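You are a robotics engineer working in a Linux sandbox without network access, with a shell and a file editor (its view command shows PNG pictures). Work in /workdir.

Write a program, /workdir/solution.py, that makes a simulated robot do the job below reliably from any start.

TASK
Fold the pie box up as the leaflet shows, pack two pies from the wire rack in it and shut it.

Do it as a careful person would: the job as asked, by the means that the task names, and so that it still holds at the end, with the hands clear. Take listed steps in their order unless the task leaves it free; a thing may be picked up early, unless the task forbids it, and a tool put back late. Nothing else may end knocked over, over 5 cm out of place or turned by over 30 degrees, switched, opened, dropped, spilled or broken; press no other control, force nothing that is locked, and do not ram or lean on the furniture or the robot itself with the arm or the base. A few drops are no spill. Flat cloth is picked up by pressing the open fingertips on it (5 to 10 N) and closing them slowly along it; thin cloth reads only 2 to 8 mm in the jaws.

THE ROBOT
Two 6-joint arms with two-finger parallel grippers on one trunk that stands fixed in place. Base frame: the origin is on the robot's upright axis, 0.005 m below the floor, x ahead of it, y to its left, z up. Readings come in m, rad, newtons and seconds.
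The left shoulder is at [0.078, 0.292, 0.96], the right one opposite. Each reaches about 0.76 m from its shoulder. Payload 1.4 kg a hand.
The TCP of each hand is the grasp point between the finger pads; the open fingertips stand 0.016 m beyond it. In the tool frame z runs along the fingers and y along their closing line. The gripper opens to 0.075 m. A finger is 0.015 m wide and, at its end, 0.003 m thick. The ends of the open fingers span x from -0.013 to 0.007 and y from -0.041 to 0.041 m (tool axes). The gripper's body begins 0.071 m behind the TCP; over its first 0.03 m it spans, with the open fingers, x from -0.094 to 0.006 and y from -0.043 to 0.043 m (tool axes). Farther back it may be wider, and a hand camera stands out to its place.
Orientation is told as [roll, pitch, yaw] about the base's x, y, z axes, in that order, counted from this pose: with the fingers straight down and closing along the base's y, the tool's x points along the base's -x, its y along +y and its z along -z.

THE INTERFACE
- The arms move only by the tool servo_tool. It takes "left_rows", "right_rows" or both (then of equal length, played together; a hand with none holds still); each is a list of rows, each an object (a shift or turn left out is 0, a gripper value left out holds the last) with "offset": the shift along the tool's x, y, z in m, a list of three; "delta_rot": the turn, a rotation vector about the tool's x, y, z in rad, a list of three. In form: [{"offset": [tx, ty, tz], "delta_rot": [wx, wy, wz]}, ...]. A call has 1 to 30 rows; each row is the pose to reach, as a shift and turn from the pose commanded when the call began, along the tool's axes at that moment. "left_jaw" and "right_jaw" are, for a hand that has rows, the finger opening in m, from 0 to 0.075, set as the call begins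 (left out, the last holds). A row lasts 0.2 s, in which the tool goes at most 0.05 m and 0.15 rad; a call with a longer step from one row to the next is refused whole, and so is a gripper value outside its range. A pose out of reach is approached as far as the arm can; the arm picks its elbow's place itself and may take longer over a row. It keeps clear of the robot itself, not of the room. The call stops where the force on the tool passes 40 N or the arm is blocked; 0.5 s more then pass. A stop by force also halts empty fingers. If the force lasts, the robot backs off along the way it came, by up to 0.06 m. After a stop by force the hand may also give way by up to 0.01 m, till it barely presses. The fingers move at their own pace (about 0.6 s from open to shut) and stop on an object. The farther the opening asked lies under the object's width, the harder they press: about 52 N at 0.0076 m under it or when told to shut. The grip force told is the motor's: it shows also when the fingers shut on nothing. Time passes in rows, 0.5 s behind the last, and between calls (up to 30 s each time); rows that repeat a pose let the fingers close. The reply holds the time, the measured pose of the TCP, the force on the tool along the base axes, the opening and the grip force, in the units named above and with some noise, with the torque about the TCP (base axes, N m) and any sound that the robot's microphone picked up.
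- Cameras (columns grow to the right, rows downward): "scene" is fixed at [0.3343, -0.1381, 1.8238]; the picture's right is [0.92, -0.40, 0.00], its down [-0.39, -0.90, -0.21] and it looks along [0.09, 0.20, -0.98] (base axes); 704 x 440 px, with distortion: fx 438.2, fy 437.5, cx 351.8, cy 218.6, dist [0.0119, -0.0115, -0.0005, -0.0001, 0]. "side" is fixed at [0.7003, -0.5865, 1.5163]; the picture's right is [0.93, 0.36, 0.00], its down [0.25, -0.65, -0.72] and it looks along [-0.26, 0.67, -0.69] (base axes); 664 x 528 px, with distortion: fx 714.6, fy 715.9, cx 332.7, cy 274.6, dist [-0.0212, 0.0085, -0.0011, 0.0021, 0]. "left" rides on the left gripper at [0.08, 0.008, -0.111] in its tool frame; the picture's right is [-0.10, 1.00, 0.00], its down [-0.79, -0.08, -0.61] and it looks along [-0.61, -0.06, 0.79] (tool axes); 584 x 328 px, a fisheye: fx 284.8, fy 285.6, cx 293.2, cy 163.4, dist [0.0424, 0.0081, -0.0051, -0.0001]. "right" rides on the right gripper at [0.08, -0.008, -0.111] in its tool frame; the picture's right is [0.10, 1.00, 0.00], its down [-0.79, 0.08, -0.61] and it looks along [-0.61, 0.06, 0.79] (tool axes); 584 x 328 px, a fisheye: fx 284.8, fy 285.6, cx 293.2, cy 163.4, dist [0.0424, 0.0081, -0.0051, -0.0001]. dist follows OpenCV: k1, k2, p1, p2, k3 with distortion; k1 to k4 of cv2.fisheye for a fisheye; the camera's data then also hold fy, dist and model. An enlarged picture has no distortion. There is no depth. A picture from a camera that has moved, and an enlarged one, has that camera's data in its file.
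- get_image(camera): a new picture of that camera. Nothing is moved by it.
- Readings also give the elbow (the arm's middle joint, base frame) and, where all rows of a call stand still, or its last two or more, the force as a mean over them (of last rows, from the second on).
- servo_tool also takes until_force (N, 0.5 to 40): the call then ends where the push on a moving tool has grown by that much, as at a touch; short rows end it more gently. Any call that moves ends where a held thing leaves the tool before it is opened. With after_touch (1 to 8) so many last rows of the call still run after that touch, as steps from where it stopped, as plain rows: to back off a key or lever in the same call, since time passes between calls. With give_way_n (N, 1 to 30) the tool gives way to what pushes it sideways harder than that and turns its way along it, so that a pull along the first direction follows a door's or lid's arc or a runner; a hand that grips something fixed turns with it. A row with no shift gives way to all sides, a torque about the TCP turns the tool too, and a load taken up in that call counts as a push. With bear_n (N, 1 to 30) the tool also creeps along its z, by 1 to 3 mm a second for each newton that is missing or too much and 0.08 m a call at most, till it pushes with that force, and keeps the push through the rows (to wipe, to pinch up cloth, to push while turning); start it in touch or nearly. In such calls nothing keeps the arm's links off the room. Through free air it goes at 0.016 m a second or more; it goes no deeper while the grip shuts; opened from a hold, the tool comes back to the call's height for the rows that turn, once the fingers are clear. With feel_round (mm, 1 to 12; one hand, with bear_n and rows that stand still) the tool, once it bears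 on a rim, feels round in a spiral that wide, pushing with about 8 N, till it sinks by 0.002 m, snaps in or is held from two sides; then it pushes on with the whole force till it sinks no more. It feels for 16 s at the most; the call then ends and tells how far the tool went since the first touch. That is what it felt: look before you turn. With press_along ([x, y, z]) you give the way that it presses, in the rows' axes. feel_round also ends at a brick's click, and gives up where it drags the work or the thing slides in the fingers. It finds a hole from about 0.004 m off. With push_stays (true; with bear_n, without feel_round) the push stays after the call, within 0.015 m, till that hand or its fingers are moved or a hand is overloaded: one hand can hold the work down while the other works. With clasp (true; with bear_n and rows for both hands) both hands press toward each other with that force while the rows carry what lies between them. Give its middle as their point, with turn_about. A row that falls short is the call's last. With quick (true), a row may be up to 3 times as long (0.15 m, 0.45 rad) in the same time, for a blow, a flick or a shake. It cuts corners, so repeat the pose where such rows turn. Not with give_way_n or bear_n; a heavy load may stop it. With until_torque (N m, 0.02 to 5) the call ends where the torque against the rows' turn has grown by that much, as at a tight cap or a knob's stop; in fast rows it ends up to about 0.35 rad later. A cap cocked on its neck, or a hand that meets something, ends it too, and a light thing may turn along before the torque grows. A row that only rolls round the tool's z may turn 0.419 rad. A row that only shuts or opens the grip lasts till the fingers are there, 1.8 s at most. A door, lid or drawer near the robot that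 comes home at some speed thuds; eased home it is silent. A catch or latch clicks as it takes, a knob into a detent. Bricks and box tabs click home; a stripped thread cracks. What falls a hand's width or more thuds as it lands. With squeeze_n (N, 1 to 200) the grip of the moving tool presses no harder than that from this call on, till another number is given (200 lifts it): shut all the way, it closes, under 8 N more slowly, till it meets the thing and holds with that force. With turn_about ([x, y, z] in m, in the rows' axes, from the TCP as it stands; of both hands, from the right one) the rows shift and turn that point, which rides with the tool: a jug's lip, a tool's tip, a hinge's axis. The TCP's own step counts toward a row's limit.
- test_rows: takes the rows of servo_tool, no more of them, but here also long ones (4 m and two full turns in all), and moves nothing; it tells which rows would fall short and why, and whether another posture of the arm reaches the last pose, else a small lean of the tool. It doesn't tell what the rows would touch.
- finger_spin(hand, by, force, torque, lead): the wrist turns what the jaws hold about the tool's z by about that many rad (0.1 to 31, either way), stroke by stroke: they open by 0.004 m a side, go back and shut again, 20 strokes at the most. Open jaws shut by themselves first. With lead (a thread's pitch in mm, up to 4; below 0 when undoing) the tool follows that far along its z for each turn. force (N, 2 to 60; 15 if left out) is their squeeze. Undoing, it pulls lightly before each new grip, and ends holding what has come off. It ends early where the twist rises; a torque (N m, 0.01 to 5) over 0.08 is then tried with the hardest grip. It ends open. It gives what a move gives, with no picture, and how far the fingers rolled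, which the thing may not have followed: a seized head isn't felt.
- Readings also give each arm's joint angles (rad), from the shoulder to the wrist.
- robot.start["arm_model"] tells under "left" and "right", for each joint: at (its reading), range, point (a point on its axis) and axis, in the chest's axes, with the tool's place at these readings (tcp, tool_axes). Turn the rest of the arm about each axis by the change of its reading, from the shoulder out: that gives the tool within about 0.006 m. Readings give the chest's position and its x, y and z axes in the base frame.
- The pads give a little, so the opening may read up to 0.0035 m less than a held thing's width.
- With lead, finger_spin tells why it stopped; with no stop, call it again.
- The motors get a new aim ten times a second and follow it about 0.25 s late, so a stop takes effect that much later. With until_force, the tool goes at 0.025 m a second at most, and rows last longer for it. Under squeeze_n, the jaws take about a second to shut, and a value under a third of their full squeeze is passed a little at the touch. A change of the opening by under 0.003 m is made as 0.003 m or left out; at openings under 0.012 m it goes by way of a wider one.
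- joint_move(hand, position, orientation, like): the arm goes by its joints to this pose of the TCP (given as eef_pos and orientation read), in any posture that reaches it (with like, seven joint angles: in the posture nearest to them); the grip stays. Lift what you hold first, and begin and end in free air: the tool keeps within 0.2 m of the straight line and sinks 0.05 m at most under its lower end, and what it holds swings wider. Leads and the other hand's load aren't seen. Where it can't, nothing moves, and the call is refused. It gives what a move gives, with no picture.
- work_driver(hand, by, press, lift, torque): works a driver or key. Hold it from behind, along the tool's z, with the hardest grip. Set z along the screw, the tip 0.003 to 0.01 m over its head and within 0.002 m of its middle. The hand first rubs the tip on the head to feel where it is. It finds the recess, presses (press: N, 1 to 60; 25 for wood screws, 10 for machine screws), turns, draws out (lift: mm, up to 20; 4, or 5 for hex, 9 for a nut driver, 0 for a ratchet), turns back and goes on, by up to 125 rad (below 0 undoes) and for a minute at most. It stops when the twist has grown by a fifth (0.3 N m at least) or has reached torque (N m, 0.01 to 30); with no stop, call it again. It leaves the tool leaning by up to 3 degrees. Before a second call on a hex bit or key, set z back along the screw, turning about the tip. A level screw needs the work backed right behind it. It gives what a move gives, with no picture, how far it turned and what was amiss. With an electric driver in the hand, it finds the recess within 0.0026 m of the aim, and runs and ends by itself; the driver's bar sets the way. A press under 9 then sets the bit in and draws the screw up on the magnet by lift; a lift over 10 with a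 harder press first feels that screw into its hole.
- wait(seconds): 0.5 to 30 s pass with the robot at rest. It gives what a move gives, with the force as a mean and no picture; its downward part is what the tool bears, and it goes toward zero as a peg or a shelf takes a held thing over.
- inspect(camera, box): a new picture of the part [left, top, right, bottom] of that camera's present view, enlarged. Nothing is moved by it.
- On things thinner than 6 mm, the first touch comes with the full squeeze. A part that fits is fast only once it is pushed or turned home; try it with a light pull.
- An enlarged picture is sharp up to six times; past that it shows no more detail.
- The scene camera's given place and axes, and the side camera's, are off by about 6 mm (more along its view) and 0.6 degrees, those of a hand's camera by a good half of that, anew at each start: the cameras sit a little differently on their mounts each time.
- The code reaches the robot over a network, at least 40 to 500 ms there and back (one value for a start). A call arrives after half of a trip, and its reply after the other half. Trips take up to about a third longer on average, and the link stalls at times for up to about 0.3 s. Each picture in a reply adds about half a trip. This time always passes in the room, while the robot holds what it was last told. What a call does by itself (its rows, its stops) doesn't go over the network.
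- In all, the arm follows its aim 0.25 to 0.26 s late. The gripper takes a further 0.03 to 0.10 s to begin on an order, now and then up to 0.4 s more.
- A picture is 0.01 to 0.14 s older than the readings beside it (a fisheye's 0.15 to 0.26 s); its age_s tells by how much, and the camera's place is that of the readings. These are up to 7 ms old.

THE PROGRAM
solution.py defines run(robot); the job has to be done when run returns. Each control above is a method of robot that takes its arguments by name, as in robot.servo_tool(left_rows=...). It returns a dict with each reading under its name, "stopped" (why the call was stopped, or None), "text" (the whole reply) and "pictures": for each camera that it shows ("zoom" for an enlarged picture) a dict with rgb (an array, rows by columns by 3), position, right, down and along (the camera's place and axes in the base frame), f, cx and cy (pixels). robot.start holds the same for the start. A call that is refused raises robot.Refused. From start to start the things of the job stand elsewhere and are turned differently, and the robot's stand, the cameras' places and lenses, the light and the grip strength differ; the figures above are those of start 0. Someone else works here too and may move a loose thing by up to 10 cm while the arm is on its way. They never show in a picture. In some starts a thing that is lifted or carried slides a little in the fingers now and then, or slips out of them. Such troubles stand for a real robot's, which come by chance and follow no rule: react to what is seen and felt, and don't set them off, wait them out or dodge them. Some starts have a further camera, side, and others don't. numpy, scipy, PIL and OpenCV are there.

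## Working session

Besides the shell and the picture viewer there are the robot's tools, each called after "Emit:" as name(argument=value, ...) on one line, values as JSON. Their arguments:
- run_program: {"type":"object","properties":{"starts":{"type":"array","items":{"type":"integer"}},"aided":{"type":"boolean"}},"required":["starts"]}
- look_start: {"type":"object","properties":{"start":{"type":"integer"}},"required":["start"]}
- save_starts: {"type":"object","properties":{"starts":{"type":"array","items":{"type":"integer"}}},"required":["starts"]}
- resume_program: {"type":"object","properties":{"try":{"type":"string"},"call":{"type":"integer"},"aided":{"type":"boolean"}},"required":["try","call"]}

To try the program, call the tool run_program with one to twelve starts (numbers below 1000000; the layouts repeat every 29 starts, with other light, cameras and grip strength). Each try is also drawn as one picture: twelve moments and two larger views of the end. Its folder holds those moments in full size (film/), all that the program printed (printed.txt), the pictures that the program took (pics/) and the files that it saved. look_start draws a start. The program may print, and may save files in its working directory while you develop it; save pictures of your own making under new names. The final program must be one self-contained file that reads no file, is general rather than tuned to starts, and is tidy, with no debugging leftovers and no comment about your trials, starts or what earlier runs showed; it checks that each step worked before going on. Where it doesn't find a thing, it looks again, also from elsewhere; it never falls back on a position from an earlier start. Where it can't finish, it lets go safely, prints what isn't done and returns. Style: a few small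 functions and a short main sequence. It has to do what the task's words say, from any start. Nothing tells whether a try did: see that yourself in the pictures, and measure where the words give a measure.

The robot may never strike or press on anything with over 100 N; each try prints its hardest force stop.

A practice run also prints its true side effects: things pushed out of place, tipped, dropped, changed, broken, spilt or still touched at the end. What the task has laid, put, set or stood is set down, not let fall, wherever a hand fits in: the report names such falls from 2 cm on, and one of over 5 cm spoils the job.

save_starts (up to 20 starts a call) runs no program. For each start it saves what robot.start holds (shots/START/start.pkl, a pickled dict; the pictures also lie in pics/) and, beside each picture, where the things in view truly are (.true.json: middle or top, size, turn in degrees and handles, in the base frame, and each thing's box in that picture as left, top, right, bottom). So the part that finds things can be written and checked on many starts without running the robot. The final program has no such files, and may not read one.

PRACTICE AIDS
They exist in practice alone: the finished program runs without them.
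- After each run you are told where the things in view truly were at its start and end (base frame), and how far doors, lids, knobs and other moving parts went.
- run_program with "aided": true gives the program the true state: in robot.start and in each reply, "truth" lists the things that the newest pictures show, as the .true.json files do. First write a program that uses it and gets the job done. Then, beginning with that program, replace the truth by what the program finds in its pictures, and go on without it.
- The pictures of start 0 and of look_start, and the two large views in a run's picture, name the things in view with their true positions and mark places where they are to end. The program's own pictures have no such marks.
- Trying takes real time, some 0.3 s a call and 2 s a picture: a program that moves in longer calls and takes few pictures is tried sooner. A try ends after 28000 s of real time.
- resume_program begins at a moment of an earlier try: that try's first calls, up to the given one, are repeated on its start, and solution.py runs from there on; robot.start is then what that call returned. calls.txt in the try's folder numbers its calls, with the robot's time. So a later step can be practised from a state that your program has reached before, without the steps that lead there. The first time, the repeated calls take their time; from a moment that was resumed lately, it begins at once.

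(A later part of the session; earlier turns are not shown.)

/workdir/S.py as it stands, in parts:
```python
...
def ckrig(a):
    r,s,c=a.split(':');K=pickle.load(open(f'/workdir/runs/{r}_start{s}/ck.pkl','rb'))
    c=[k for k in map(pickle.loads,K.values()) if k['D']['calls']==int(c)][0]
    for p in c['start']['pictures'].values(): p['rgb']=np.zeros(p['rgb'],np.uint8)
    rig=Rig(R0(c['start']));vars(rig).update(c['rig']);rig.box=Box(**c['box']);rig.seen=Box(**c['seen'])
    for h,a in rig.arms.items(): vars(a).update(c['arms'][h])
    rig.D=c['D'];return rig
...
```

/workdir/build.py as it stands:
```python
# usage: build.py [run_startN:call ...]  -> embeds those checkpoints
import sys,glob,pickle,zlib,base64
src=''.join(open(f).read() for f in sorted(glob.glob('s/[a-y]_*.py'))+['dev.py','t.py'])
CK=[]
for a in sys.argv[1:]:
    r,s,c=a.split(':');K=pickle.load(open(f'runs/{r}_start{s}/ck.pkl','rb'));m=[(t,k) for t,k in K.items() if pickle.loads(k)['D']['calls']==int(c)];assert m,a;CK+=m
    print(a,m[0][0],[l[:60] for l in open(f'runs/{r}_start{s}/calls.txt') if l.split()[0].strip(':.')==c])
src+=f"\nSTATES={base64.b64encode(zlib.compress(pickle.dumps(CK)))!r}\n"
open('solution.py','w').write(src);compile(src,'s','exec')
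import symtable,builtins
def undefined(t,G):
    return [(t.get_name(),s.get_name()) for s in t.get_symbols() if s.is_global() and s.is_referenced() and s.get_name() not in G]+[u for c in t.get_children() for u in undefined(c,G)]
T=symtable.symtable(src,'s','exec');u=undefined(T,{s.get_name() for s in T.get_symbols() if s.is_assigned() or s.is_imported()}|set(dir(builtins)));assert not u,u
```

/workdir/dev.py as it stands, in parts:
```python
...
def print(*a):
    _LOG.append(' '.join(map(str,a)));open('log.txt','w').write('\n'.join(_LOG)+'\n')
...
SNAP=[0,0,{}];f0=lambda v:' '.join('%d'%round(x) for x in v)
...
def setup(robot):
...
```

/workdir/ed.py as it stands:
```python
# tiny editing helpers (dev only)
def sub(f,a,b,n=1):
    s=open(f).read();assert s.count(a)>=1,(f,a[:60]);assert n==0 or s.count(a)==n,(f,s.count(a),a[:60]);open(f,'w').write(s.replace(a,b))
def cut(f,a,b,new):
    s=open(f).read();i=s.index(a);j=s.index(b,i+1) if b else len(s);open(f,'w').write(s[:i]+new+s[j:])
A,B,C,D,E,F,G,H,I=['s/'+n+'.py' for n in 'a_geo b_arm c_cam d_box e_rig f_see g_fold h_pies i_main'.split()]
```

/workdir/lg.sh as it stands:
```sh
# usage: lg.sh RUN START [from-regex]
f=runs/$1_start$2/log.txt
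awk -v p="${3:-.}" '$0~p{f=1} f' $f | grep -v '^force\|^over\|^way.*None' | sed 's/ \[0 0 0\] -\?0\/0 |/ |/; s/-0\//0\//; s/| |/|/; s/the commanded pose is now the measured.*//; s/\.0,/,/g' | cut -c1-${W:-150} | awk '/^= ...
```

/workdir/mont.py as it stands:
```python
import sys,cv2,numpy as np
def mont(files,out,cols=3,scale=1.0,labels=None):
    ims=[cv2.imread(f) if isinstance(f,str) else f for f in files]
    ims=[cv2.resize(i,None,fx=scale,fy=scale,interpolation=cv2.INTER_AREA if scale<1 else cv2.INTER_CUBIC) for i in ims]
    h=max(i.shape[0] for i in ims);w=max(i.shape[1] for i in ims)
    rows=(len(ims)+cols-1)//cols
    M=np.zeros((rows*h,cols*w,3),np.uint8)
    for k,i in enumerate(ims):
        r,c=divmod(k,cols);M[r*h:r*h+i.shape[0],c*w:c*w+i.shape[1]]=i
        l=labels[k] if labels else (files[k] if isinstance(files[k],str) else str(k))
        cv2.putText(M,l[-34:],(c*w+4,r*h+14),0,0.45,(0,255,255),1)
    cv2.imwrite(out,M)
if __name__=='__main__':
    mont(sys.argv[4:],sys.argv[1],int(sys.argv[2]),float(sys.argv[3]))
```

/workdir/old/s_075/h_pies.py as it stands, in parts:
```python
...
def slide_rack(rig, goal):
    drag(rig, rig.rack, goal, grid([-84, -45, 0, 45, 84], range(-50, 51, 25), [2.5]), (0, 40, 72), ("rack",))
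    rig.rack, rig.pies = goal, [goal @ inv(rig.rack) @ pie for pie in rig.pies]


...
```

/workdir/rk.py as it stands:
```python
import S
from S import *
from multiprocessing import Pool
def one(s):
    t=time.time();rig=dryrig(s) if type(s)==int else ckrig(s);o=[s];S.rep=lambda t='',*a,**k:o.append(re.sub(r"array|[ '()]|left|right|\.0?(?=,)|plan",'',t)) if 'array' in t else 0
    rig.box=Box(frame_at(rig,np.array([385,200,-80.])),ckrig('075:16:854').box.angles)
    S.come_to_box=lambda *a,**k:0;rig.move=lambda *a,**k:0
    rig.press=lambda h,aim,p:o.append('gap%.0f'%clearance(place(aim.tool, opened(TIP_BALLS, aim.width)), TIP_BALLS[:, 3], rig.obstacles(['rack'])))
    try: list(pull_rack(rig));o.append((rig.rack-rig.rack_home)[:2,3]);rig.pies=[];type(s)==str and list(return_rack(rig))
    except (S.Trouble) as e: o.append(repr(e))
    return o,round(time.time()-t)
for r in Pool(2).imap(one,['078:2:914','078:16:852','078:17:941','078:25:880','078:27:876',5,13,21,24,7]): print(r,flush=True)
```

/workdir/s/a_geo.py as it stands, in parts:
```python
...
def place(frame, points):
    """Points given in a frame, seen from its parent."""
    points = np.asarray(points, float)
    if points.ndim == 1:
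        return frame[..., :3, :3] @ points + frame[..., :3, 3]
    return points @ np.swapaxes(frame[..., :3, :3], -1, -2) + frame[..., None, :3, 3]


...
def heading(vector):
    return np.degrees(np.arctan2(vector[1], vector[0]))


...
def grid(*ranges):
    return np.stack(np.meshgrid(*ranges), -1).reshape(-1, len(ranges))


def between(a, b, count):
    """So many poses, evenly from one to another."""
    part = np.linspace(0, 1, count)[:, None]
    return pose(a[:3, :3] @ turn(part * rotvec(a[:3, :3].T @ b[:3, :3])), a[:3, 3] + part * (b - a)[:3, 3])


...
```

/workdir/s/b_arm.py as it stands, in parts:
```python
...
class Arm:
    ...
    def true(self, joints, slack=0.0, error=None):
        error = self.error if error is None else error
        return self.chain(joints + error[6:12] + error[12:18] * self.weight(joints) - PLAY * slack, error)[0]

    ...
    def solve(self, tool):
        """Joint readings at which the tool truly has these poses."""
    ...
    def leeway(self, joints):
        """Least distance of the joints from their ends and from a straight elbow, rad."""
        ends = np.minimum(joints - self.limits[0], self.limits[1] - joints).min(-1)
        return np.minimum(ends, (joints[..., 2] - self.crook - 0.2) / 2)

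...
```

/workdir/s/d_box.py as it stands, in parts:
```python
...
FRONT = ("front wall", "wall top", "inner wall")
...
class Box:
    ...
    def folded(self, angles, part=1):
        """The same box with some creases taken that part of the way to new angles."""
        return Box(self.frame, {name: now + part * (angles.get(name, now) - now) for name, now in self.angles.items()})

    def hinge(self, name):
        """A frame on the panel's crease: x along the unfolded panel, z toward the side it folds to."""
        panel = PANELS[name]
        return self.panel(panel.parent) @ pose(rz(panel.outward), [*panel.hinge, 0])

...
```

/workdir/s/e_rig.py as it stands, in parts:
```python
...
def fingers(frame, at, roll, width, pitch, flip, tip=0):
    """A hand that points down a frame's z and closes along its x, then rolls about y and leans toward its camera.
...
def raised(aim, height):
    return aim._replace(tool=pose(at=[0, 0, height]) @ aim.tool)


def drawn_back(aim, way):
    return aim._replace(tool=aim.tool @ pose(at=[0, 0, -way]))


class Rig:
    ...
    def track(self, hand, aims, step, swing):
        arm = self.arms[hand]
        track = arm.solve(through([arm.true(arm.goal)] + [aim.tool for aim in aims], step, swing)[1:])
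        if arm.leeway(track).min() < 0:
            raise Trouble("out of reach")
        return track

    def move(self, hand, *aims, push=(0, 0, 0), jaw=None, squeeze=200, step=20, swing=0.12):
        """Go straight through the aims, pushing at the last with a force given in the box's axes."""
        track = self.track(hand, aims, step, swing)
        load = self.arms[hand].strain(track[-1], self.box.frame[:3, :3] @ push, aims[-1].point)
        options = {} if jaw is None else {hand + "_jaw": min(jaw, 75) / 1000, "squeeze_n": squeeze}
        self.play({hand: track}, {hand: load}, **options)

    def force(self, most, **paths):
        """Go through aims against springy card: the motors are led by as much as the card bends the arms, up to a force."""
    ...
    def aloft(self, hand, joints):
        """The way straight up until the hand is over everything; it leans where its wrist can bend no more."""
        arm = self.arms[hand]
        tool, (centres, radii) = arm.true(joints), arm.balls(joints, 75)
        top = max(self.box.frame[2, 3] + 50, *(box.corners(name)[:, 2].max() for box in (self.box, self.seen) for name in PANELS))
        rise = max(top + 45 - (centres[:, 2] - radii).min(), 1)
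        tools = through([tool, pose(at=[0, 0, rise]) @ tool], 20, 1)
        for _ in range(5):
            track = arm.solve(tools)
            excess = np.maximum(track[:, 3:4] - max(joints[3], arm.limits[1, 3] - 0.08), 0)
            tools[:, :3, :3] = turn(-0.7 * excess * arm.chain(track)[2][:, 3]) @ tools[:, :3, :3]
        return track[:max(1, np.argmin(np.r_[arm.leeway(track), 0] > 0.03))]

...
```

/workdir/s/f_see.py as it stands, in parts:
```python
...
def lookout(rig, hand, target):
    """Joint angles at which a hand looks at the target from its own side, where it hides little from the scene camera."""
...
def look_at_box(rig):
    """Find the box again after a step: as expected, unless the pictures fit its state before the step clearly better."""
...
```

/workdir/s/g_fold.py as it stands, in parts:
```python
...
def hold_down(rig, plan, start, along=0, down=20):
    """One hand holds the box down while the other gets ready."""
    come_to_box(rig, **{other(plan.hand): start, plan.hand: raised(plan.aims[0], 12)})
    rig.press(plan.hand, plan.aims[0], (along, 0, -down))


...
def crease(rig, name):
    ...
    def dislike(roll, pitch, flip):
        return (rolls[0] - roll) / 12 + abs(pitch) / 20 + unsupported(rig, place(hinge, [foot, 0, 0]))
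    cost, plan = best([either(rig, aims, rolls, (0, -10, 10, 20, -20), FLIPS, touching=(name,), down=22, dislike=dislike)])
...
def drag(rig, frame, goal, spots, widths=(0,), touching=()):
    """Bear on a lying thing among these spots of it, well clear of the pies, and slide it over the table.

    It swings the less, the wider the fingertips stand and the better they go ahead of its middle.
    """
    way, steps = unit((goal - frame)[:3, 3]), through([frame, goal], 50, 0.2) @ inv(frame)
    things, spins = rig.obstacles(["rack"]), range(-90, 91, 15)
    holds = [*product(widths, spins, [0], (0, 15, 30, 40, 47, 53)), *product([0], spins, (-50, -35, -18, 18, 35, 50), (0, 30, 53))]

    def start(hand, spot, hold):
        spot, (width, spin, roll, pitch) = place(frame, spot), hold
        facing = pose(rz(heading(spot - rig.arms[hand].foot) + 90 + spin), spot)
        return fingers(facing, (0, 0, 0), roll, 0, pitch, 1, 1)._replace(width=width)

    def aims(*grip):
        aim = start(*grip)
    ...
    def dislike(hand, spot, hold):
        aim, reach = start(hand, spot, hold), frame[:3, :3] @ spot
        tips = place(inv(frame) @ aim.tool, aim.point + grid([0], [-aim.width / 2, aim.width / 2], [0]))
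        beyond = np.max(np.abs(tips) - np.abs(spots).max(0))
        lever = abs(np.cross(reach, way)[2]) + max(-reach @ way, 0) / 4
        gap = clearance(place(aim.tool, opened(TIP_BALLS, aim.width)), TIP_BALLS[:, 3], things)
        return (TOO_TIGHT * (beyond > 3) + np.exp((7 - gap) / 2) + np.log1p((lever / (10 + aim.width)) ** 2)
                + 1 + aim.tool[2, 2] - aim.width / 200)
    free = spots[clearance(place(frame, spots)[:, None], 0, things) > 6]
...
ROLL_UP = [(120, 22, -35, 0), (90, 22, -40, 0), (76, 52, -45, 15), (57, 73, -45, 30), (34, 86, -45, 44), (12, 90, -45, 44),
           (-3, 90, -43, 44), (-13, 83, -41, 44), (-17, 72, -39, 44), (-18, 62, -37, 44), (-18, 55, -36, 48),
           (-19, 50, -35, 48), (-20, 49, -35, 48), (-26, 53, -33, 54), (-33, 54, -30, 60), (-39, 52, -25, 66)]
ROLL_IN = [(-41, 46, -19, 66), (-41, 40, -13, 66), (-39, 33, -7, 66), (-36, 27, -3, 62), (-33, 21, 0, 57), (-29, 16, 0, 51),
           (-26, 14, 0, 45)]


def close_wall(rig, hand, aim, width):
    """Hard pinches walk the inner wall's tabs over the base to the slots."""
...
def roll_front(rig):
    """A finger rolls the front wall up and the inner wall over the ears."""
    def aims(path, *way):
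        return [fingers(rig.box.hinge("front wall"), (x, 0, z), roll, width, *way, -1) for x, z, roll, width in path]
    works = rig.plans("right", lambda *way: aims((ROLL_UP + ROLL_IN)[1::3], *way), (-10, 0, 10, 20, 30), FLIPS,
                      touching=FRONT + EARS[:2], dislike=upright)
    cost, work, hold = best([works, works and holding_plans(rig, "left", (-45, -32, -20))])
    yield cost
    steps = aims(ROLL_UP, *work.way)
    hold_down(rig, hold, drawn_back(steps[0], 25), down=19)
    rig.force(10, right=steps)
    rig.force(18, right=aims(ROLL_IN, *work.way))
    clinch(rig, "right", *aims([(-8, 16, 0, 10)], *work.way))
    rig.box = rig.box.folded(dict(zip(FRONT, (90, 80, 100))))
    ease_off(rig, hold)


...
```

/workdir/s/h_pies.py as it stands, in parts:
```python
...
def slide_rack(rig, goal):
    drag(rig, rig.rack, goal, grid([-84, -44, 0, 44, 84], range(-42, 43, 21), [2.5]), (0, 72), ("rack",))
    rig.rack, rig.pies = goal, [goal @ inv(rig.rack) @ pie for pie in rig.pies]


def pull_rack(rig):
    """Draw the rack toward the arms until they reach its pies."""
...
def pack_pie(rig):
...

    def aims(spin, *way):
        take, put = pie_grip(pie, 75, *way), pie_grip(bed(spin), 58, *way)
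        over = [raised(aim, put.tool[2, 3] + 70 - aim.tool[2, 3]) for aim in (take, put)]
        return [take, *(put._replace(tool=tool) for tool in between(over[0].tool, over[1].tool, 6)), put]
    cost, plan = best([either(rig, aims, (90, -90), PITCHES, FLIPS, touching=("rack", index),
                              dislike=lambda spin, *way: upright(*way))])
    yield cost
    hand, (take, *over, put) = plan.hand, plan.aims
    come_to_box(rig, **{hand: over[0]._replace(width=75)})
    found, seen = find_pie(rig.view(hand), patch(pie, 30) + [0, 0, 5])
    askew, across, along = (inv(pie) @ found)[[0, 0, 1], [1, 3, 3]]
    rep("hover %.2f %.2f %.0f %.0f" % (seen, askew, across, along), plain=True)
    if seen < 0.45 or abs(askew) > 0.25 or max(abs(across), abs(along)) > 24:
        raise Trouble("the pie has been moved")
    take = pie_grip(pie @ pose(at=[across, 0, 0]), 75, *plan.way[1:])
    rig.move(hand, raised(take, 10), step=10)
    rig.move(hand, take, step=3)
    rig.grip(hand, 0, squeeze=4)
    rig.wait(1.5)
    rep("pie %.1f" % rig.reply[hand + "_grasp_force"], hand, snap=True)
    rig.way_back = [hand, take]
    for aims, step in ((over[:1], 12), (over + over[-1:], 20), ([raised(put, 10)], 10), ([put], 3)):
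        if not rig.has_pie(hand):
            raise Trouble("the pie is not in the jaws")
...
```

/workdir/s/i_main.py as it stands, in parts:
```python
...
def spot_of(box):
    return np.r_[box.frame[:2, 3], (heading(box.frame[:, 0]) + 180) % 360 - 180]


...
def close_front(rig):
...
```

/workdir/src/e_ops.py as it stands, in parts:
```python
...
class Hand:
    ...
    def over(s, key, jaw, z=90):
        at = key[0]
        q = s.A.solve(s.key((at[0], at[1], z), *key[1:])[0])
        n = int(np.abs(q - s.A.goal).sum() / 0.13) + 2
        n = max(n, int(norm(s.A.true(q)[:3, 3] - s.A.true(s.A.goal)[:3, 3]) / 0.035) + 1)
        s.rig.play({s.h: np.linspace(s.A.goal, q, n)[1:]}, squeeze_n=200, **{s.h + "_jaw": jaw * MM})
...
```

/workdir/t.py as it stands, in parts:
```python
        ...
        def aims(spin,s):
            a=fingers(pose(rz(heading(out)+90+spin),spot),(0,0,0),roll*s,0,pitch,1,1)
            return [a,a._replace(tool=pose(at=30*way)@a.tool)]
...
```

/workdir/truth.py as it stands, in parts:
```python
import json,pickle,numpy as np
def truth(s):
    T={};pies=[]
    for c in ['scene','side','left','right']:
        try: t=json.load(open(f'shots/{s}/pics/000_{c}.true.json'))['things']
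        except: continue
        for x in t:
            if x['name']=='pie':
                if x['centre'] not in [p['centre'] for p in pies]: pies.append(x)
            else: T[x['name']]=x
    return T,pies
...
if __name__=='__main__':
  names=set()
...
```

View /workdir/v/p.jpg

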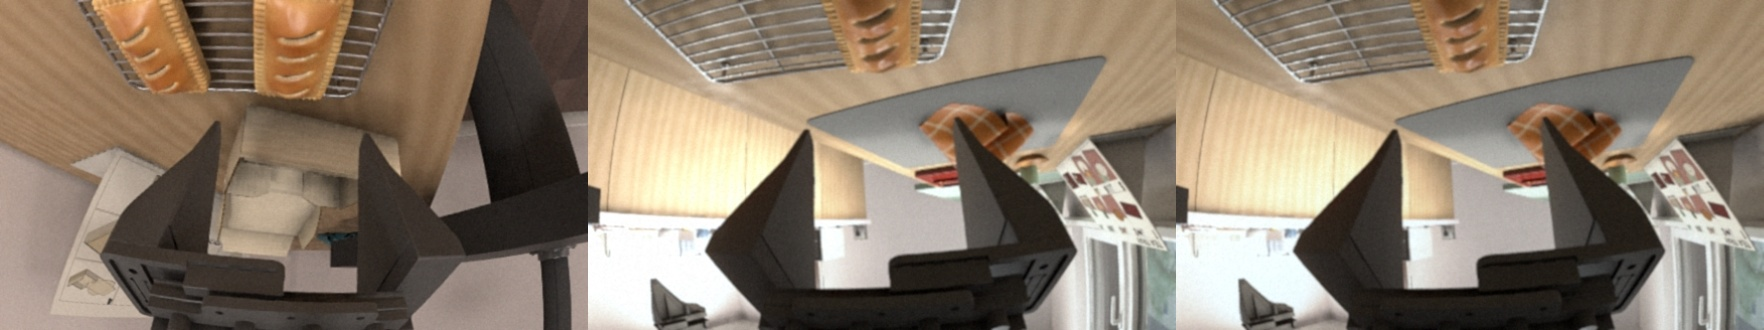

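```bash
cd /workdir && for n in 23 24; do echo "#### $n"; W=100 bash lg.sh 079 $n "tip_box" | cut -c1-1300; done; grep -B12 -A3 "TROUBLE stopped" runs/079_start24/log.txt | cut -c1-130;  grep -B3 -A1 "TROUBLE stopped" runs/079_start23/log.txt | cut -c1-130
```

```text
#### 23

== tip_box ('front wall', 55) ck615 plan 0.01 [l, 0.01, left side, 20, -30, -1]; led c623 [3 0 0] 0/0 |LS92 FW21 |e[1 0 1] w2 P[0 0 -1]; look 0.63 err(-1 0 0) c631 [3 0 0] 0/0 |LS89; 
== roll_front () ck632 plan 2.03 [r, 0.58, 30, -1, l, 1.19, -45, 0, 0, -35, 30]; pinch c679 [1 1 2] 0/1 |WT88 IW75 BW1 |e[-4 0 9] w16 P[0 1 -2]; pinch c681 [1 1 0] 0/0 |e[-5 1 7] w16 P[0 0 -1]; pinch c683 [1 1 1] 0/1 |WT82 IW83 |e[-5 2 8] w15 P[0 0 -1]; pinch c685 [1 1 0] 0/0 |WT80 IW86 |e[-5 2 3] w16 P[1 -1 0]; pinch c687 [1 1 0] 0/0 |WT75 IW94 |e[-4 3 3] w14 P[1 -1 0]; pinch c689 [1 1 1] 0/0 |WT71 IW101 |e[-4 2 5] w12 P[0 0 -1]; pinch c691 [1 1 0] 0/0 |IW108 |e[-1 0 -2] w8 P[1 0 1]; NOTE c693 ['heard: click, click']; stroked c693 [2 1 0] 0/0 |WT81 IW99 |e[2 -3 -12] w10 P[2 -1 -16]; NOTE c698 ['heard: thud, thud', 'stopped in row 23 (right hand): the held thing left the tool; ; look -0.05 err(-86 168 0 LB92>-6 FW90>54 WT81>-1 IW98>1 BW0>-6 RF90>65) c703 [60 -180 -648] -7/161 |; spot 0.29; spot 0.30; spot 0.33; look 0.07 err(302 250 160 LS89>96 LB92>116 RB92>129 FW90>96 WT81>57 LW0>-25 RF90>60) c724 [404 269 -; spot 0.30; spot 0.34; spot 0.34; look 0.09 err(310 247 142 RS89>81 LF90>5 LB92>125 RB92>120 FW90>149 WT81>1 IW98>1 BW0>40) c742 [324 ; spot 0.34; spot 0.32; spot 0.34; look 0.05 err(316 253 159 LS89>78 LB92>85 FW90>84 WT81>71 LW0>-21 RF90>122) c760 [385 280 -648] -175; spot 0.32; spot 0.31; spot 0.33; TROUBLE in look the box can't be made out c772 [415 260 -648] -178/161 |
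#### 24

== tip_box ('front wall', 55) ck525 plan 0.01 [l, 0.01, right side, -20, 40, 1]; led c533 [4 2 0] 0/0 |RS92 FW21 |e[1 0 0] w2 P[1 1 -1]; look 0.56 err(0 0 0) c541 [4 2 0] 0/0 |RS86; 
== square_side ('left side',) ck542 plan 0.01 [l, 0.01, left side, -20, 0, -1]; led c549 [3 2 0] 0/0 |LS92 |e[-2 2 0] w2 P[0 0 1]; look 0.56 err(-1 -1 0) c557 [3 3 0] 0/0 |LS88; 
== roll_front () ck558 plan 2.47 [r, 0.1, 10, -1, l, 0.78, -45, 0, -90, 18, 30]; pinch c597 [-1 0 1] 0/1 |WT76 IW93 |e[-4 1 6] w14 P[0 1 -2]; NOTE c598 ['stopped in row 1 (left hand): the force on the tool passed its limit at 40 N (the readin; TROUBLE stopped in row 1 (left hand): the force on the tool passed its limit at 40 N (the readings a; look 0.54 err(1 0 0 FW52>62 WT57>0 IW47>99) c610 [-1 -2 0] 1/0 |LS87 RS86 LF89 FW52 WT57 IW47; 
== square_side ('left side',) ck611 plan 0.01 [l, 0.01, left side, -20, -15, -1]; led c618 [2 1 0] 0/0 |LS92 |e[-1 0 -1] w2 P[0 0 2]; look 0.56 err(0 0 0 FW52>62 WT57>1 IW47>98) c626 [2 1 0] 0/0 |LS88; 
== roll_front () ck627 plan 2.35 [r, 0.09, 10, -1, l, 0.77, -45, 0, -90, 18, 30]; TROUBLE the card did not give way as it should c651 |e[-4 -5 -4] w0 P[0 -1 -17] |e[-12 1 24] w48 P[-; look 0.56 err(0 0 0 FW52>62 WT57>-3 IW42>97) c660 [-4 -1 0] 1/0 |LS88 RS86 LF87 FW52 WT57 RF89 IW42; 
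== roll_front () ck661 plan 2.36 [r, 0.11, 10, -1, l, 0.78, -45, 0, -90, 18, 30]; TROUBLE the card did not give way as it should c684 |e[-3 -5 -4] w0 P[0 -1 -17] |e[-12 0 24] w48 P[-; look 0.55 err(0 0 0 FW52>62 WT57>-3 IW43>90) c693 [-4 -3 0] 0/0 |LS88 RS86 LF88 FW52 WT57 RF89 IW43; EXC Trouble(Trouble('the card did not give way as it should')) [('run', 1827), ('main', 1833), ('clo; END [('225 243 26', 0), ('228 331 26', 0)] LS88 RS86 LF88 LB91 RB92 FW52 WT57 BW-0 LID0 FL0 LW0 RW0 ; 
force c584 [0 0 0] 0/0 |LF89 WT94 RF89 IW9 |e[6 1 -4] w54 P[0 0 -6]
force c586 [0 0 0] 0/0 |LF93 FW90 RF94 IW7 |e[5 1 -5] w60 P[0 -1 -3]
force c588 [0 0 0] 0/0 |WT91 |e[4 -2 -3] w66 P[-1 0 -3]
force c589 [0 0 0] 0/0 | |e[1 -3 1] w66 P[-1 0 -3]
force c590 [0 0 0] 0/0 |WT93 IW10 |e[-1 -3 2] w66 P[0 1 -3]
force c591 [0 0 0] 0/0 |LS90 WT98 IW12 |e[-2 -1 4] w66 P[0 1 -4]
force c592 [0 0 0] 0/0 |IW16 |e[-3 1 6] w62 P[0 2 -6]
force c593 [0 0 0] 0/0 |IW34 |e[-5 2 0] w57 P[1 1 -5]
force c594 [0 0 0] 0/0 |IW46 |e[-5 2 -5] w51 P[2 1 -3]
force c595 [0 0 0] 0/0 |LF91 RF92 IW51 |e[-3 1 -5] w45 P[3 0 -1]
pinch c597 [-1 0 1] 0/1 |WT76 IW93 |e[-4 1 6] w14 P[0 1 -2]
NOTE c598 ['stopped in row 1 (left hand): the force on the tool passed its limit at 40 N (the readings are from after the stop); t
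TROUBLE stopped in row 1 (left hand): the force on the tool passed its limit at 40 N (the readings are from after the stop); the c
look 0.54 err(1 0 0 FW52>62 WT57>0 IW47>99) c610 [-1 -2 0] 1/0 |LS87 RS86 LF89 FW52 WT57 IW47
== square_side ('left side',) ck611
way -1.5 None
way -1.4 None
plan 0.12 [l, 0.12, 22.5, 0, -1]
NOTE c409 ['stopped in row 9 (left hand): the force on the tool passed its limit at 40 N (the readings are from after the stop); t
TROUBLE stopped in row 9 (left hand): the force on the tool passed its limit at 40 N (the readings are from after the stop); the c
look 0.66 err(0 0 0) c421 [-1 -5 0] -0/0 |
```

```bash
cd /workdir && grep -E "^(69[0-9]|70[0-3]) " runs/079_start23/calls.txt | cut -c1-160; grep "NOTE c698" runs/079_start23/log.txt; grep -E "^(59[4-9]|600) " runs/079_start24/calls.txt | cut -c1-160; grep -h -B1 "TROUBLE stopped" runs/07[589]*/log.txt | grep -v "^NOTE" | cut -c1-60,150-260 | wc -l; for f in runs/07[589]*/log.txt; do awk -v f=${f:5:11} '/^==/{s=$2" "$3$4} !/^NOTE|^TROUBLE|^way/{p=$1} /^TROUBLE stopped/{print f,s,"after",p,$5,$6,$7,$9,$10,$11}' $f; done; cat > x.py <<'E'
from S import *
r=ckrig('079:23:632');print(spot_of(r.box),place(inv(r.brink)@r.box.frame,grid([-69,69],[-82,82],[0]))[:,0])
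E
python3 x.py
```

```text
690 1544.0 s servo_tool
691 1546.0 s servo_tool
692 1547.6 s servo_tool
693 1550.8 s servo_tool
694 1552.2 s servo_tool
695 1553.8 s servo_tool
696 1555.4 s servo_tool
697 1557.7 s servo_tool
698 1563.4 s servo_tool
699 1566.0 s servo_tool
700 1567.3 s wait
701 1567.7 s inspect
702 1568.1 s get_image
703 1568.6 s get_image
NOTE c698 ['heard: thud, thud', 'stopped in row 23 (right hand): the held thing left the tool; the commanded pose is now the measured one']
594 1294.8 s servo_tool
595 1296.3 s servo_tool
596 1297.8 s servo_tool
597 1299.8 s servo_tool
598 1300.8 s servo_tool
599 1301.0 s inspect
600 1303.3 s servo_tool
7
075_start16 pull_rack ()ck910 after plan 4 (left hand): force on the
078_start20 crease ('leftside',) after bent 2 (left hand): force on the
079_start23 crease ('rightside',) after plan 9 (left hand): force on the
079_start24 roll_front ()ck558 after pinch 1 (left hand): force on the
[434.94 189.97 -97.03] [ 22.37  32.74 185.91 196.27]
```

```bash
cd /workdir && cat > x.py <<'E'
from S import *
r=ckrig('079:23:632');a=r.arms['right']
aim=fingers(r.box.hinge("front wall"),(-8,0,16),0,10,30,-1,-1);q=a.solve(aim.tool)
r.box=r.box.folded(dict(zip(FRONT,(90,80,100))))
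t=r.aloft('right',q);print(q,a.limits,a.leeway(q),len(t),a.leeway(t),a.true(t)[:,:3,3]-aim.tool[:3,3],t,sep='\n')
g=lookout(r,'right',place(r.box.frame,[-35,0,20]));print(g,r.aloft('right',g))
E
python3 x.py; grep -n "click" runs/079_start23/log.txt | head -3; ls runs/079_start23/film
```

```text
[0.93 1.26 0.65 0.95 2.01 0.96]
[[-2.58 -1.54  0.03 -1.54  0.03 -2.06]
 [ 3.02  2.06  3.05  1.54  3.11  2.06]]
0.10737949941975261
3
[0.11 0.09 0.06]
[[ 0.11  0.07  0.15]
 [ 0.11  0.07 17.  ]
 [ 0.11  0.07 33.85]]
[[0.93 1.26 0.65 0.95 2.01 0.96]
 [0.93 1.25 0.62 1.   2.01 0.96]
 [0.93 1.24 0.56 1.06 2.01 0.96]]
[0.46 0.28 1.73 0.84 1.03 0.52] [[0.46 0.28 1.73 0.84 1.03 0.52]
 [0.46 0.28 1.73 0.84 1.03 0.52]]
184:NOTE c693 ['heard: click, click']
00_0s.png
01_53s.png
02_123s.png
03_176s.png
04_291s.png
05_462s.png
06_715s.png
07_944s.png
08_1178s.png
09_1379s.png
10_1705s.png
11_2081s.png
```

```bash
cd /workdir && cat > e1.py <<'E'
from ed import *
sub(G,"abs(pitch) / 20 + unsupported","abs(pitch / 12) ** 3 + unsupported")
sub(G,"""    It swings the less, the wider the fingertips stand and the better they go ahead of its middle.
""","""    It swings the less, the wider the fingertips stand and the better they go ahead of its middle.
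    Fingers that lean by more than 45 degrees no longer touch with their pads.
""")
sub(G,"(0, 15, 30, 40, 47, 53)), *product([0], spins, (-50, -35, -18, 18, 35, 50), (0, 30, 53))]",
      "(0, 15, 30)), *product([0], spins, (-43, -39, -32, -18, 18, 32, 39, 43), (0, 20))]")
sub(G,"+ 1 + aim.tool[2, 2] - aim.width / 200)","+ 1 + aim.tool[2, 2] + np.exp((0.75 + aim.tool[2, 2]) * 25) - aim.width / 200)")
sub(H,"return [take, *(put._replace(tool=tool) for tool in between(over[0].tool, over[1].tool, 6)), put]",
      "return [drawn_back(take, 70), take, *(put._replace(tool=tool) for tool in between(over[0].tool, over[1].tool, 6)), put]")
sub(H,"hand, (take, *over, put) =","hand, (hover, _, *over, put) =")
sub(H,"**{hand: over[0]._replace(width=75)})","**{hand: hover})")
sub(H,"rig.move(hand, raised(take, 10), step=10)","rig.move(hand, drawn_back(take, 55), drawn_back(take, 10), step=10)")
sub(E,"it leans where its wrist can bend no more.","it leans where wrist or elbow are at their end.")
sub(E,"""            excess = np.maximum(track[:, 3:4] - max(joints[3], arm.limits[1, 3] - 0.08), 0)
""","""            excess = np.maximum(track[:, 3:4] - max(joints[3], arm.limits[1, 3] - 0.08),
                                (min(joints[2], arm.crook + 0.45) - track[:, 2:3]) / 3).clip(0)
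""")
E
python3 e1.py && python3 x.py | head -24; cat dry.py | cut -c1-200; sed -i "s/\['078:2:914'.*7\]/['079:2:900','079:16:913','079:5:1069','078:2:914','078:16:852','078:25:880','078:27:876',13,24,25]/" rk.py; python3 rk.py
```

```text
[0.93 1.26 0.65 0.95 2.01 0.96]
[[-2.58 -1.54  0.03 -1.54  0.03 -2.06]
 [ 3.02  2.06  3.05  1.54  3.11  2.06]]
0.10737949941975261
4
[0.11 0.11 0.11 0.13]
[[ 0.11  0.07  0.15]
 [ 0.11  0.07 17.  ]
 [ 0.11  0.07 33.85]
 [ 0.1   0.06 50.71]]
[[0.93 1.26 0.65 0.95 2.01 0.96]
 [0.93 1.23 0.66 0.97 2.01 0.96]
 [0.93 1.19 0.67 0.98 2.01 0.96]
 [0.93 1.15 0.69 0.98 2.01 0.96]]
[0.46 0.28 1.73 0.84 1.03 0.52] [[0.46 0.28 1.73 0.84 1.03 0.52]
 [0.46 0.28 1.73 0.84 1.03 0.52]]
# dry run with an ideal robot: checks planning and placement over layouts
import S
from S import *
from multiprocessing import Pool
import warnings,traceback;warnings.simplefilter('ignore')
def one(s):
    log=[];t0=time.time();rig=dryrig(s)
    def play(tracks,loads={},**o):
        for h,t in tracks.items():
            a=rig.arms[h];a.goal=a.joints=a.order=t[-1];a.jaw=o.get(h+'_jaw',a.jaw/1000)*1000
            if o.get('squeeze_n',200)<20: a.jaw=44
    rig.take=lambda h:0;rig.has_pie=lambda h:1;rig.clicks=2;rig.play=play;rig.wait=lambda s:0
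    for a in rig.arms.values(): a.error[9:12]=np.random.default_rng(s).normal(0,.04,3)
    def rep(t='',*a,**k):
        if t.startswith('=='): log.append(' '+t[3:7]+''.join(w[0].upper() for w in re.findall('[a-z]+',t[t.index('('):])))
        if t.startswith('way'): log.append(re.sub(r'\.? +',',',t[4:].replace(' None','').replace('.]',']')) if 'None' not in t or float(t.split()[1])>2 else '')
        if t.startswith('plan') and 'array' in t: log.append('{'+re.sub(r'array|[ \'()]|left|right|\.0?(?=,)|plan','',t)+'}')
        if t.startswith('TROUBLE'): log.append('!'+','.join(f.name for f in traceback.extract_tb(sys.exc_info()[2])[1:])+str(spot_of(rig.box).round()))
    S.rep=rep;S.look_at_box=S.look_at_pies=S.look_at_rack=lambda r:0;S.attempt.__kwdefaults__['looks']=();S.come_to_box=lambda r,**a:r.approach(**a);rig.view=lambda *a:0
    S.find_pie=lambda v,P:(min(rig.pies,key=lambda p:norm(p[:3,3]-P.mean(0))),1)
    def pr(r):
        P,R=list(r.pies),r.rack;yield from PR(r);r.pies=[p if r.box.holds(p) else r.rack@inv(R)@p for p in P]
    def cr(r,n):
        yield from CR(r,n)
        r.box=r.box.folded({n:{0:13,13:38,38:70,70:87.5}[r.box.angles[n]]})
    try: [st(rig) for st in list(STAGES)[1:]]
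    except Trouble as e: log.append(' FAIL:%s'%str(e).replace(' ','_'))
    return f"{s} t{time.time()-t0:.0f} br{heading(rig.brink[:,0]):.0f}:"+re.sub(r' [a-zA-Z_]+(?= |$)','',''.join(log))
PR=pull_rack
for r in Pool(2).imap(one,eval(sys.argv[1])): print(r,flush=True)
(['079:2:900', '1.66[l,1.66,,[84.,42.,2.5],0,60,-18,20]', 'gap11', array([-160.,  100.]), '0.80[l,0.8,,[0.,0.,2.5],0,90,-39,0]', 'gap164'], 40)
(['079:16:913', '5.19[r,5.19,,[-84.,42.,2.5],0,-75,32,20]', 'gap16', array([-160.,   60.]), '2.06[l,2.06,,[0.,42.,2.5],0,-90,39,0]', 'gap262'], 42)
(['079:5:1069', '2.92[r,2.92,,[-84.,42.,2.5],0,75,-18,20]', 'gap14', array([-180.42,  159.55]), '0.06[r,0.06,,[-44.,21.,2.5],72,15,0,30]', 'gap265'], 32)
(['078:2:914', '1.95[l,1.95,,[84.,42.,2.5],0,60,-18,20]', 'gap9', array([-160.,  100.]), '0.80[l,0.8,,[0.,0.,2.5],0,90,-39,0]', 'gap164'], 30)
(['078:16:852', '5.19[r,5.19,,[-84.,42.,2.5],0,-75,32,20]', 'gap16', array([-160.,   60.]), '2.05[l,2.05,,[0.,42.,2.5],0,-90,39,0]', 'gap264'], 48)
(['078:25:880', '3.57[r,3.57,,[-84.,42.,2.5],0,90,-18,0]', 'gap14', array([-120.,   40.]), '0.14[l,0.14,,[-44.,42.,2.5],72,-15,0,30]', 'gap298'], 38)
(['078:27:876', '3.16[l,3.16,,[0.,42.,2.5],0,-15,0,30]', 'gap8', array([-100.,    0.]), '-0.04[l,-0.04,,[0.,21.,2.5],72,0,0,30]', 'gap134'], 30)
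([13, '1.24[r,1.24,,[84.,-42.,2.5],0,-60,18,0]', 'gap15', array([-160.,  -40.])], 16)
([24, '0.63[l,0.63,,[-84.,42.,2.5],0,-60,32,0]', 'gap10', array([-140.,   60.])], 17)
([25, '3.73[r,3.73,,[-84.,42.,2.5],0,-90,18,0]', 'gap15', array([-160.,   60.])], 17)
```

```bash
cd /workdir && cat > e1.py <<'E'
from ed import *
sub(H,"range(-42, 43, 21)","range(-50, 51, 25)")
sub(E,"rise = max(top + 45 -","rise = max(top + 55 -")
E
python3 e1.py; cat > x.py <<'E'
import S
from S import *
rig=ckrig('079:16:913');print(spot_of(rig.box),[ (inv(rig.rack)@p)[:2,3] for p in rig.pies],heading(rig.rack[:,0]))
def b(*o):
    for (ps,) in o:
        seen=set()
        for p in ps:
            k=tuple(p.way[1])
            if k not in seen: seen.add(k);print('%.2f'%p.cost,p.way,rig.arms[p.hand].leeway(rig.arms[p.hand].solve(p.aims[0].tool)))
    raise SystemExit
S.best=b
list(pull_rack(rig))
E
python3 x.py
```

```text
[434.22 111.02 -60.76] [array([-44.02,   0.86]), array([44.02, -0.86])] 75.35506103168392
3.38 ('left', array([84. , 50. ,  2.5]), (0, 90, -39, 0)) 0.13220276189510957
4.46 ('left', array([ 0. , 50. ,  2.5]), (0, -90, 39, 0)) 0.08780546766137817
8.97 ('left', array([84. , 25. ,  2.5]), (0, 75, -43, 20)) 0.0956583979459387
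5.99 ('right', array([-84. ,  25. ,   2.5]), (0, -90, 39, 0)) 0.15348027531925648
6.51 ('right', array([-84. ,  50. ,   2.5]), (0, -60, 32, 20)) 0.13604965005300415
8.99 ('right', array([-84. ,   0. ,   2.5]), (0, -90, 43, 0)) 0.09264161137601987
```

```bash
cd /workdir && cat > e1.py <<'E'
from ed import *
sub(G,"""           (-26, 14, 0, 45)]
""","""           (-26, 14, 0, 45)]
ROLL_BACK = [(5, 84, -50, 75), (-20, 88, -50, 75), (-36, 91, -45, 75), (-46, 84, -40, 66), (-44, 68, -28, 55), (-42, 54, -16, 48),
             (-40, 43, -6, 44), (-36, 33, 0, 40), (-31, 26, 0, 35)]
""")
sub(G,'''    """A finger rolls the front wall up and the inner wall over the ears."""''',
'''    """A finger rolls the front wall up and the inner wall over the ears; if these have sprung open again, both fingers do."""''')
sub(G,"""    steps = aims(ROLL_UP, *work.way)
    hold_down(rig, hold, drawn_back(steps[0], 25), down=19)
    rig.force(10, right=steps)
    rig.force(18, right=aims(ROLL_IN, *work.way))
""","""    curled = rig.box.angles["wall top"] + rig.box.angles["inner wall"] > 60
    steps = aims(ROLL_BACK if curled else ROLL_UP, *work.way)
    hold_down(rig, hold, drawn_back(steps[0], 25), down=19)
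    rig.box = rig.box.folded(dict(zip(FRONT, (50, 50, 30))))
    rig.force(10, right=steps)
    rig.force(18, right=aims(ROLL_IN[5 * curled:], *work.way))
""")
E
python3 e1.py; cat > t.py <<'E'
def main(robot):
    rig=setup(robot)
    rig.seen=rig.box.folded(dict(zip(FRONT,(21,0,0))));rig.box=rig.box.folded(dict(zip(FRONT,(50,50,30))));look_at_box(rig)
    SNAP[0]=1;SNAP[2]=dict(p=(60,0,40),half=110)
    close_front(rig)
    SNAP[0]=0
E
python3 build.py 079:24:611; (python3 dry.py "list(range(29))" > dry.out 2>&1 &)
```

```text
079:24:611 1324.6 ['611 1324.6 s wait\n']
```

Emit:
resume_program(try="079_start24", call=611, aided=true)

```text
start 24: the program ran to its end; ended at 1481 s after 92 calls; force stops 1, the hardest at 40 N; side effects: none; picture: runs/081_start24/film.png
truly, at the start (base frame, m): pie box middle [0.451, 0.182, 0.74], turned 50.0 degrees; pie middle [0.612, -0.008, 0.766], turned -171.0 degrees; pie box inside top [0.45, 0.183, 0.741], turned 50.0 degrees; pie middle [0.7, -0.001, 0.766], turned -178.0 degrees; pie box back wall middle [0.378, 0.243, 0.74], turned to -0.0 degrees (shut 90.0, open 0.0); pie box left back ear middle [0.31, 0.16, 0.74], turned to 0.0 degrees (shut 90.0, open 0.0); pie box lid middle [0.31, 0.3, 0.74], turned to -0.0 degrees (shut 90.0, open 0.0); pie box left lid wing middle [0.246, 0.229, 0.74], turned to 0.0 degrees (shut 90.0, open 0.0); pie box left side middle [0.382, 0.1, 0.74], turned to 0.0 degrees (shut 90.0, open 0.0); pie box right back ear middle [0.448, 0.324, 0.74], turned to 0.0 degrees (shut 90.0, open 0.0); pie box right lid wing middle [0.369, 0.376, 0.74], turned to 0.0 degrees (shut 90.0, open 0.0); pie box lid flap middle [0.245, 0.355, 0.74], turned to 0.0 degrees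 (shut 90.0, open 0.0); pie box right side middle [0.52, 0.264, 0.74], turned to -0.0 degrees (shut 90.0, open 0.0); pie box front wall middle [0.523, 0.121, 0.74], turned to -0.0 degrees (shut 90.0, open 0.0); pie box left front ear middle [0.455, 0.039, 0.74], turned to -0.0 degrees (shut 90.0, open 0.0); pie box wall top middle [0.545, 0.102, 0.74], turned to -0.0 degrees (shut 90.0, open 0.0)
truly, at the end (base frame, m): pie box middle [0.351, 0.184, 0.74], turned 5.0 degrees; pie middle [0.613, -0.009, 0.766], turned -171.0 degrees; pie box inside top [0.351, 0.185, 0.741], turned 5.0 degrees; pie middle [0.701, -0.002, 0.766], turned -178.0 degrees; pie box lid flap middle [0.327, 0.452, 0.74], turned to 0.0 degrees (shut 90.0, open 0.0); pie box left lid wing middle [0.239, 0.362, 0.74], turned to 0.1 degrees (shut 90.0, open 0.0); pie box lid middle [0.335, 0.367, 0.74], turned to 0.0 degrees (shut 90.0, open 0.0); pie box left back ear middle [0.292, 0.243, 0.766], turned to 91.7 degrees (shut 90.0, open 0.0); pie box right lid wing middle [0.43, 0.379, 0.74], turned to 0.1 degrees (shut 90.0, open 0.0); box leaflet middle [0.53, 0.516, 0.871], turned -39.0 degrees; pie box back wall middle [0.342, 0.278, 0.74], turned to -0.0 degrees (shut 90.0, open 0.0); teal t-shirt middle [-0.036, 0.632, 0.762], its own corners (two of the hem, then the upper outer ends) [[-0.074, 0.55, 0.74], [0.015, 0.57, 0.753], [0.067, 0.624, 0.749], [-0.138, 0.665, 0.739]], the middle of its top edge [0.054, 0.698, 0.752], 24% lying open; pie box right back ear middle [0.398, 0.253, 0.766], turned to 91.5 degrees (shut 90.0, open 0.0); pie box left side middle [0.269, 0.176, 0.765], turned to 89.2 degrees (shut 90.0, open 0.0); pie box right side middle [0.432, 0.191, 0.765], turned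 to 89.2 degrees (shut 90.0, open 0.0); pie box wall top middle [0.356, 0.118, 0.791], turned to 89.4 degrees (shut 90.0, open 0.0)
truly, parts that move: pie box back wall turns from 90 (shut) to 0 (open) degrees: -0 at the start, -1.8 to 1 on the way, -0 at the end; pie box left back ear turns from 90 (shut) to 0 (open) degrees: 0 at the start, -27.9 to 159.5 on the way, 91.7 at the end; pie box lid turns from 90 (shut) to 0 (open) degrees: -0 at the start, -0.1 to 1.3 on the way, 0 at the end; pie box left lid wing turns from 90 (shut) to 0 (open) degrees: 0 at the start, 0 to 0.1 on the way, 0.1 at the end; pie box left side turns from 90 (shut) to 0 (open) degrees: 0 at the start, 0 to 146.8 on the way, 89.2 at the end; pie box right back ear turns from 90 (shut) to 0 (open) degrees: 0 at the start, -20.9 to 159.7 on the way, 91.5 at the end; pie box right lid wing turns from 90 (shut) to 0 (open) degrees: 0 at the start, 0 to 0.1 on the way, 0.1 at the end; pie box lid flap turns from 90 (shut) to 0 (open) degrees: 0 at the start, 0 to 0 on the way, 0 at the end
```

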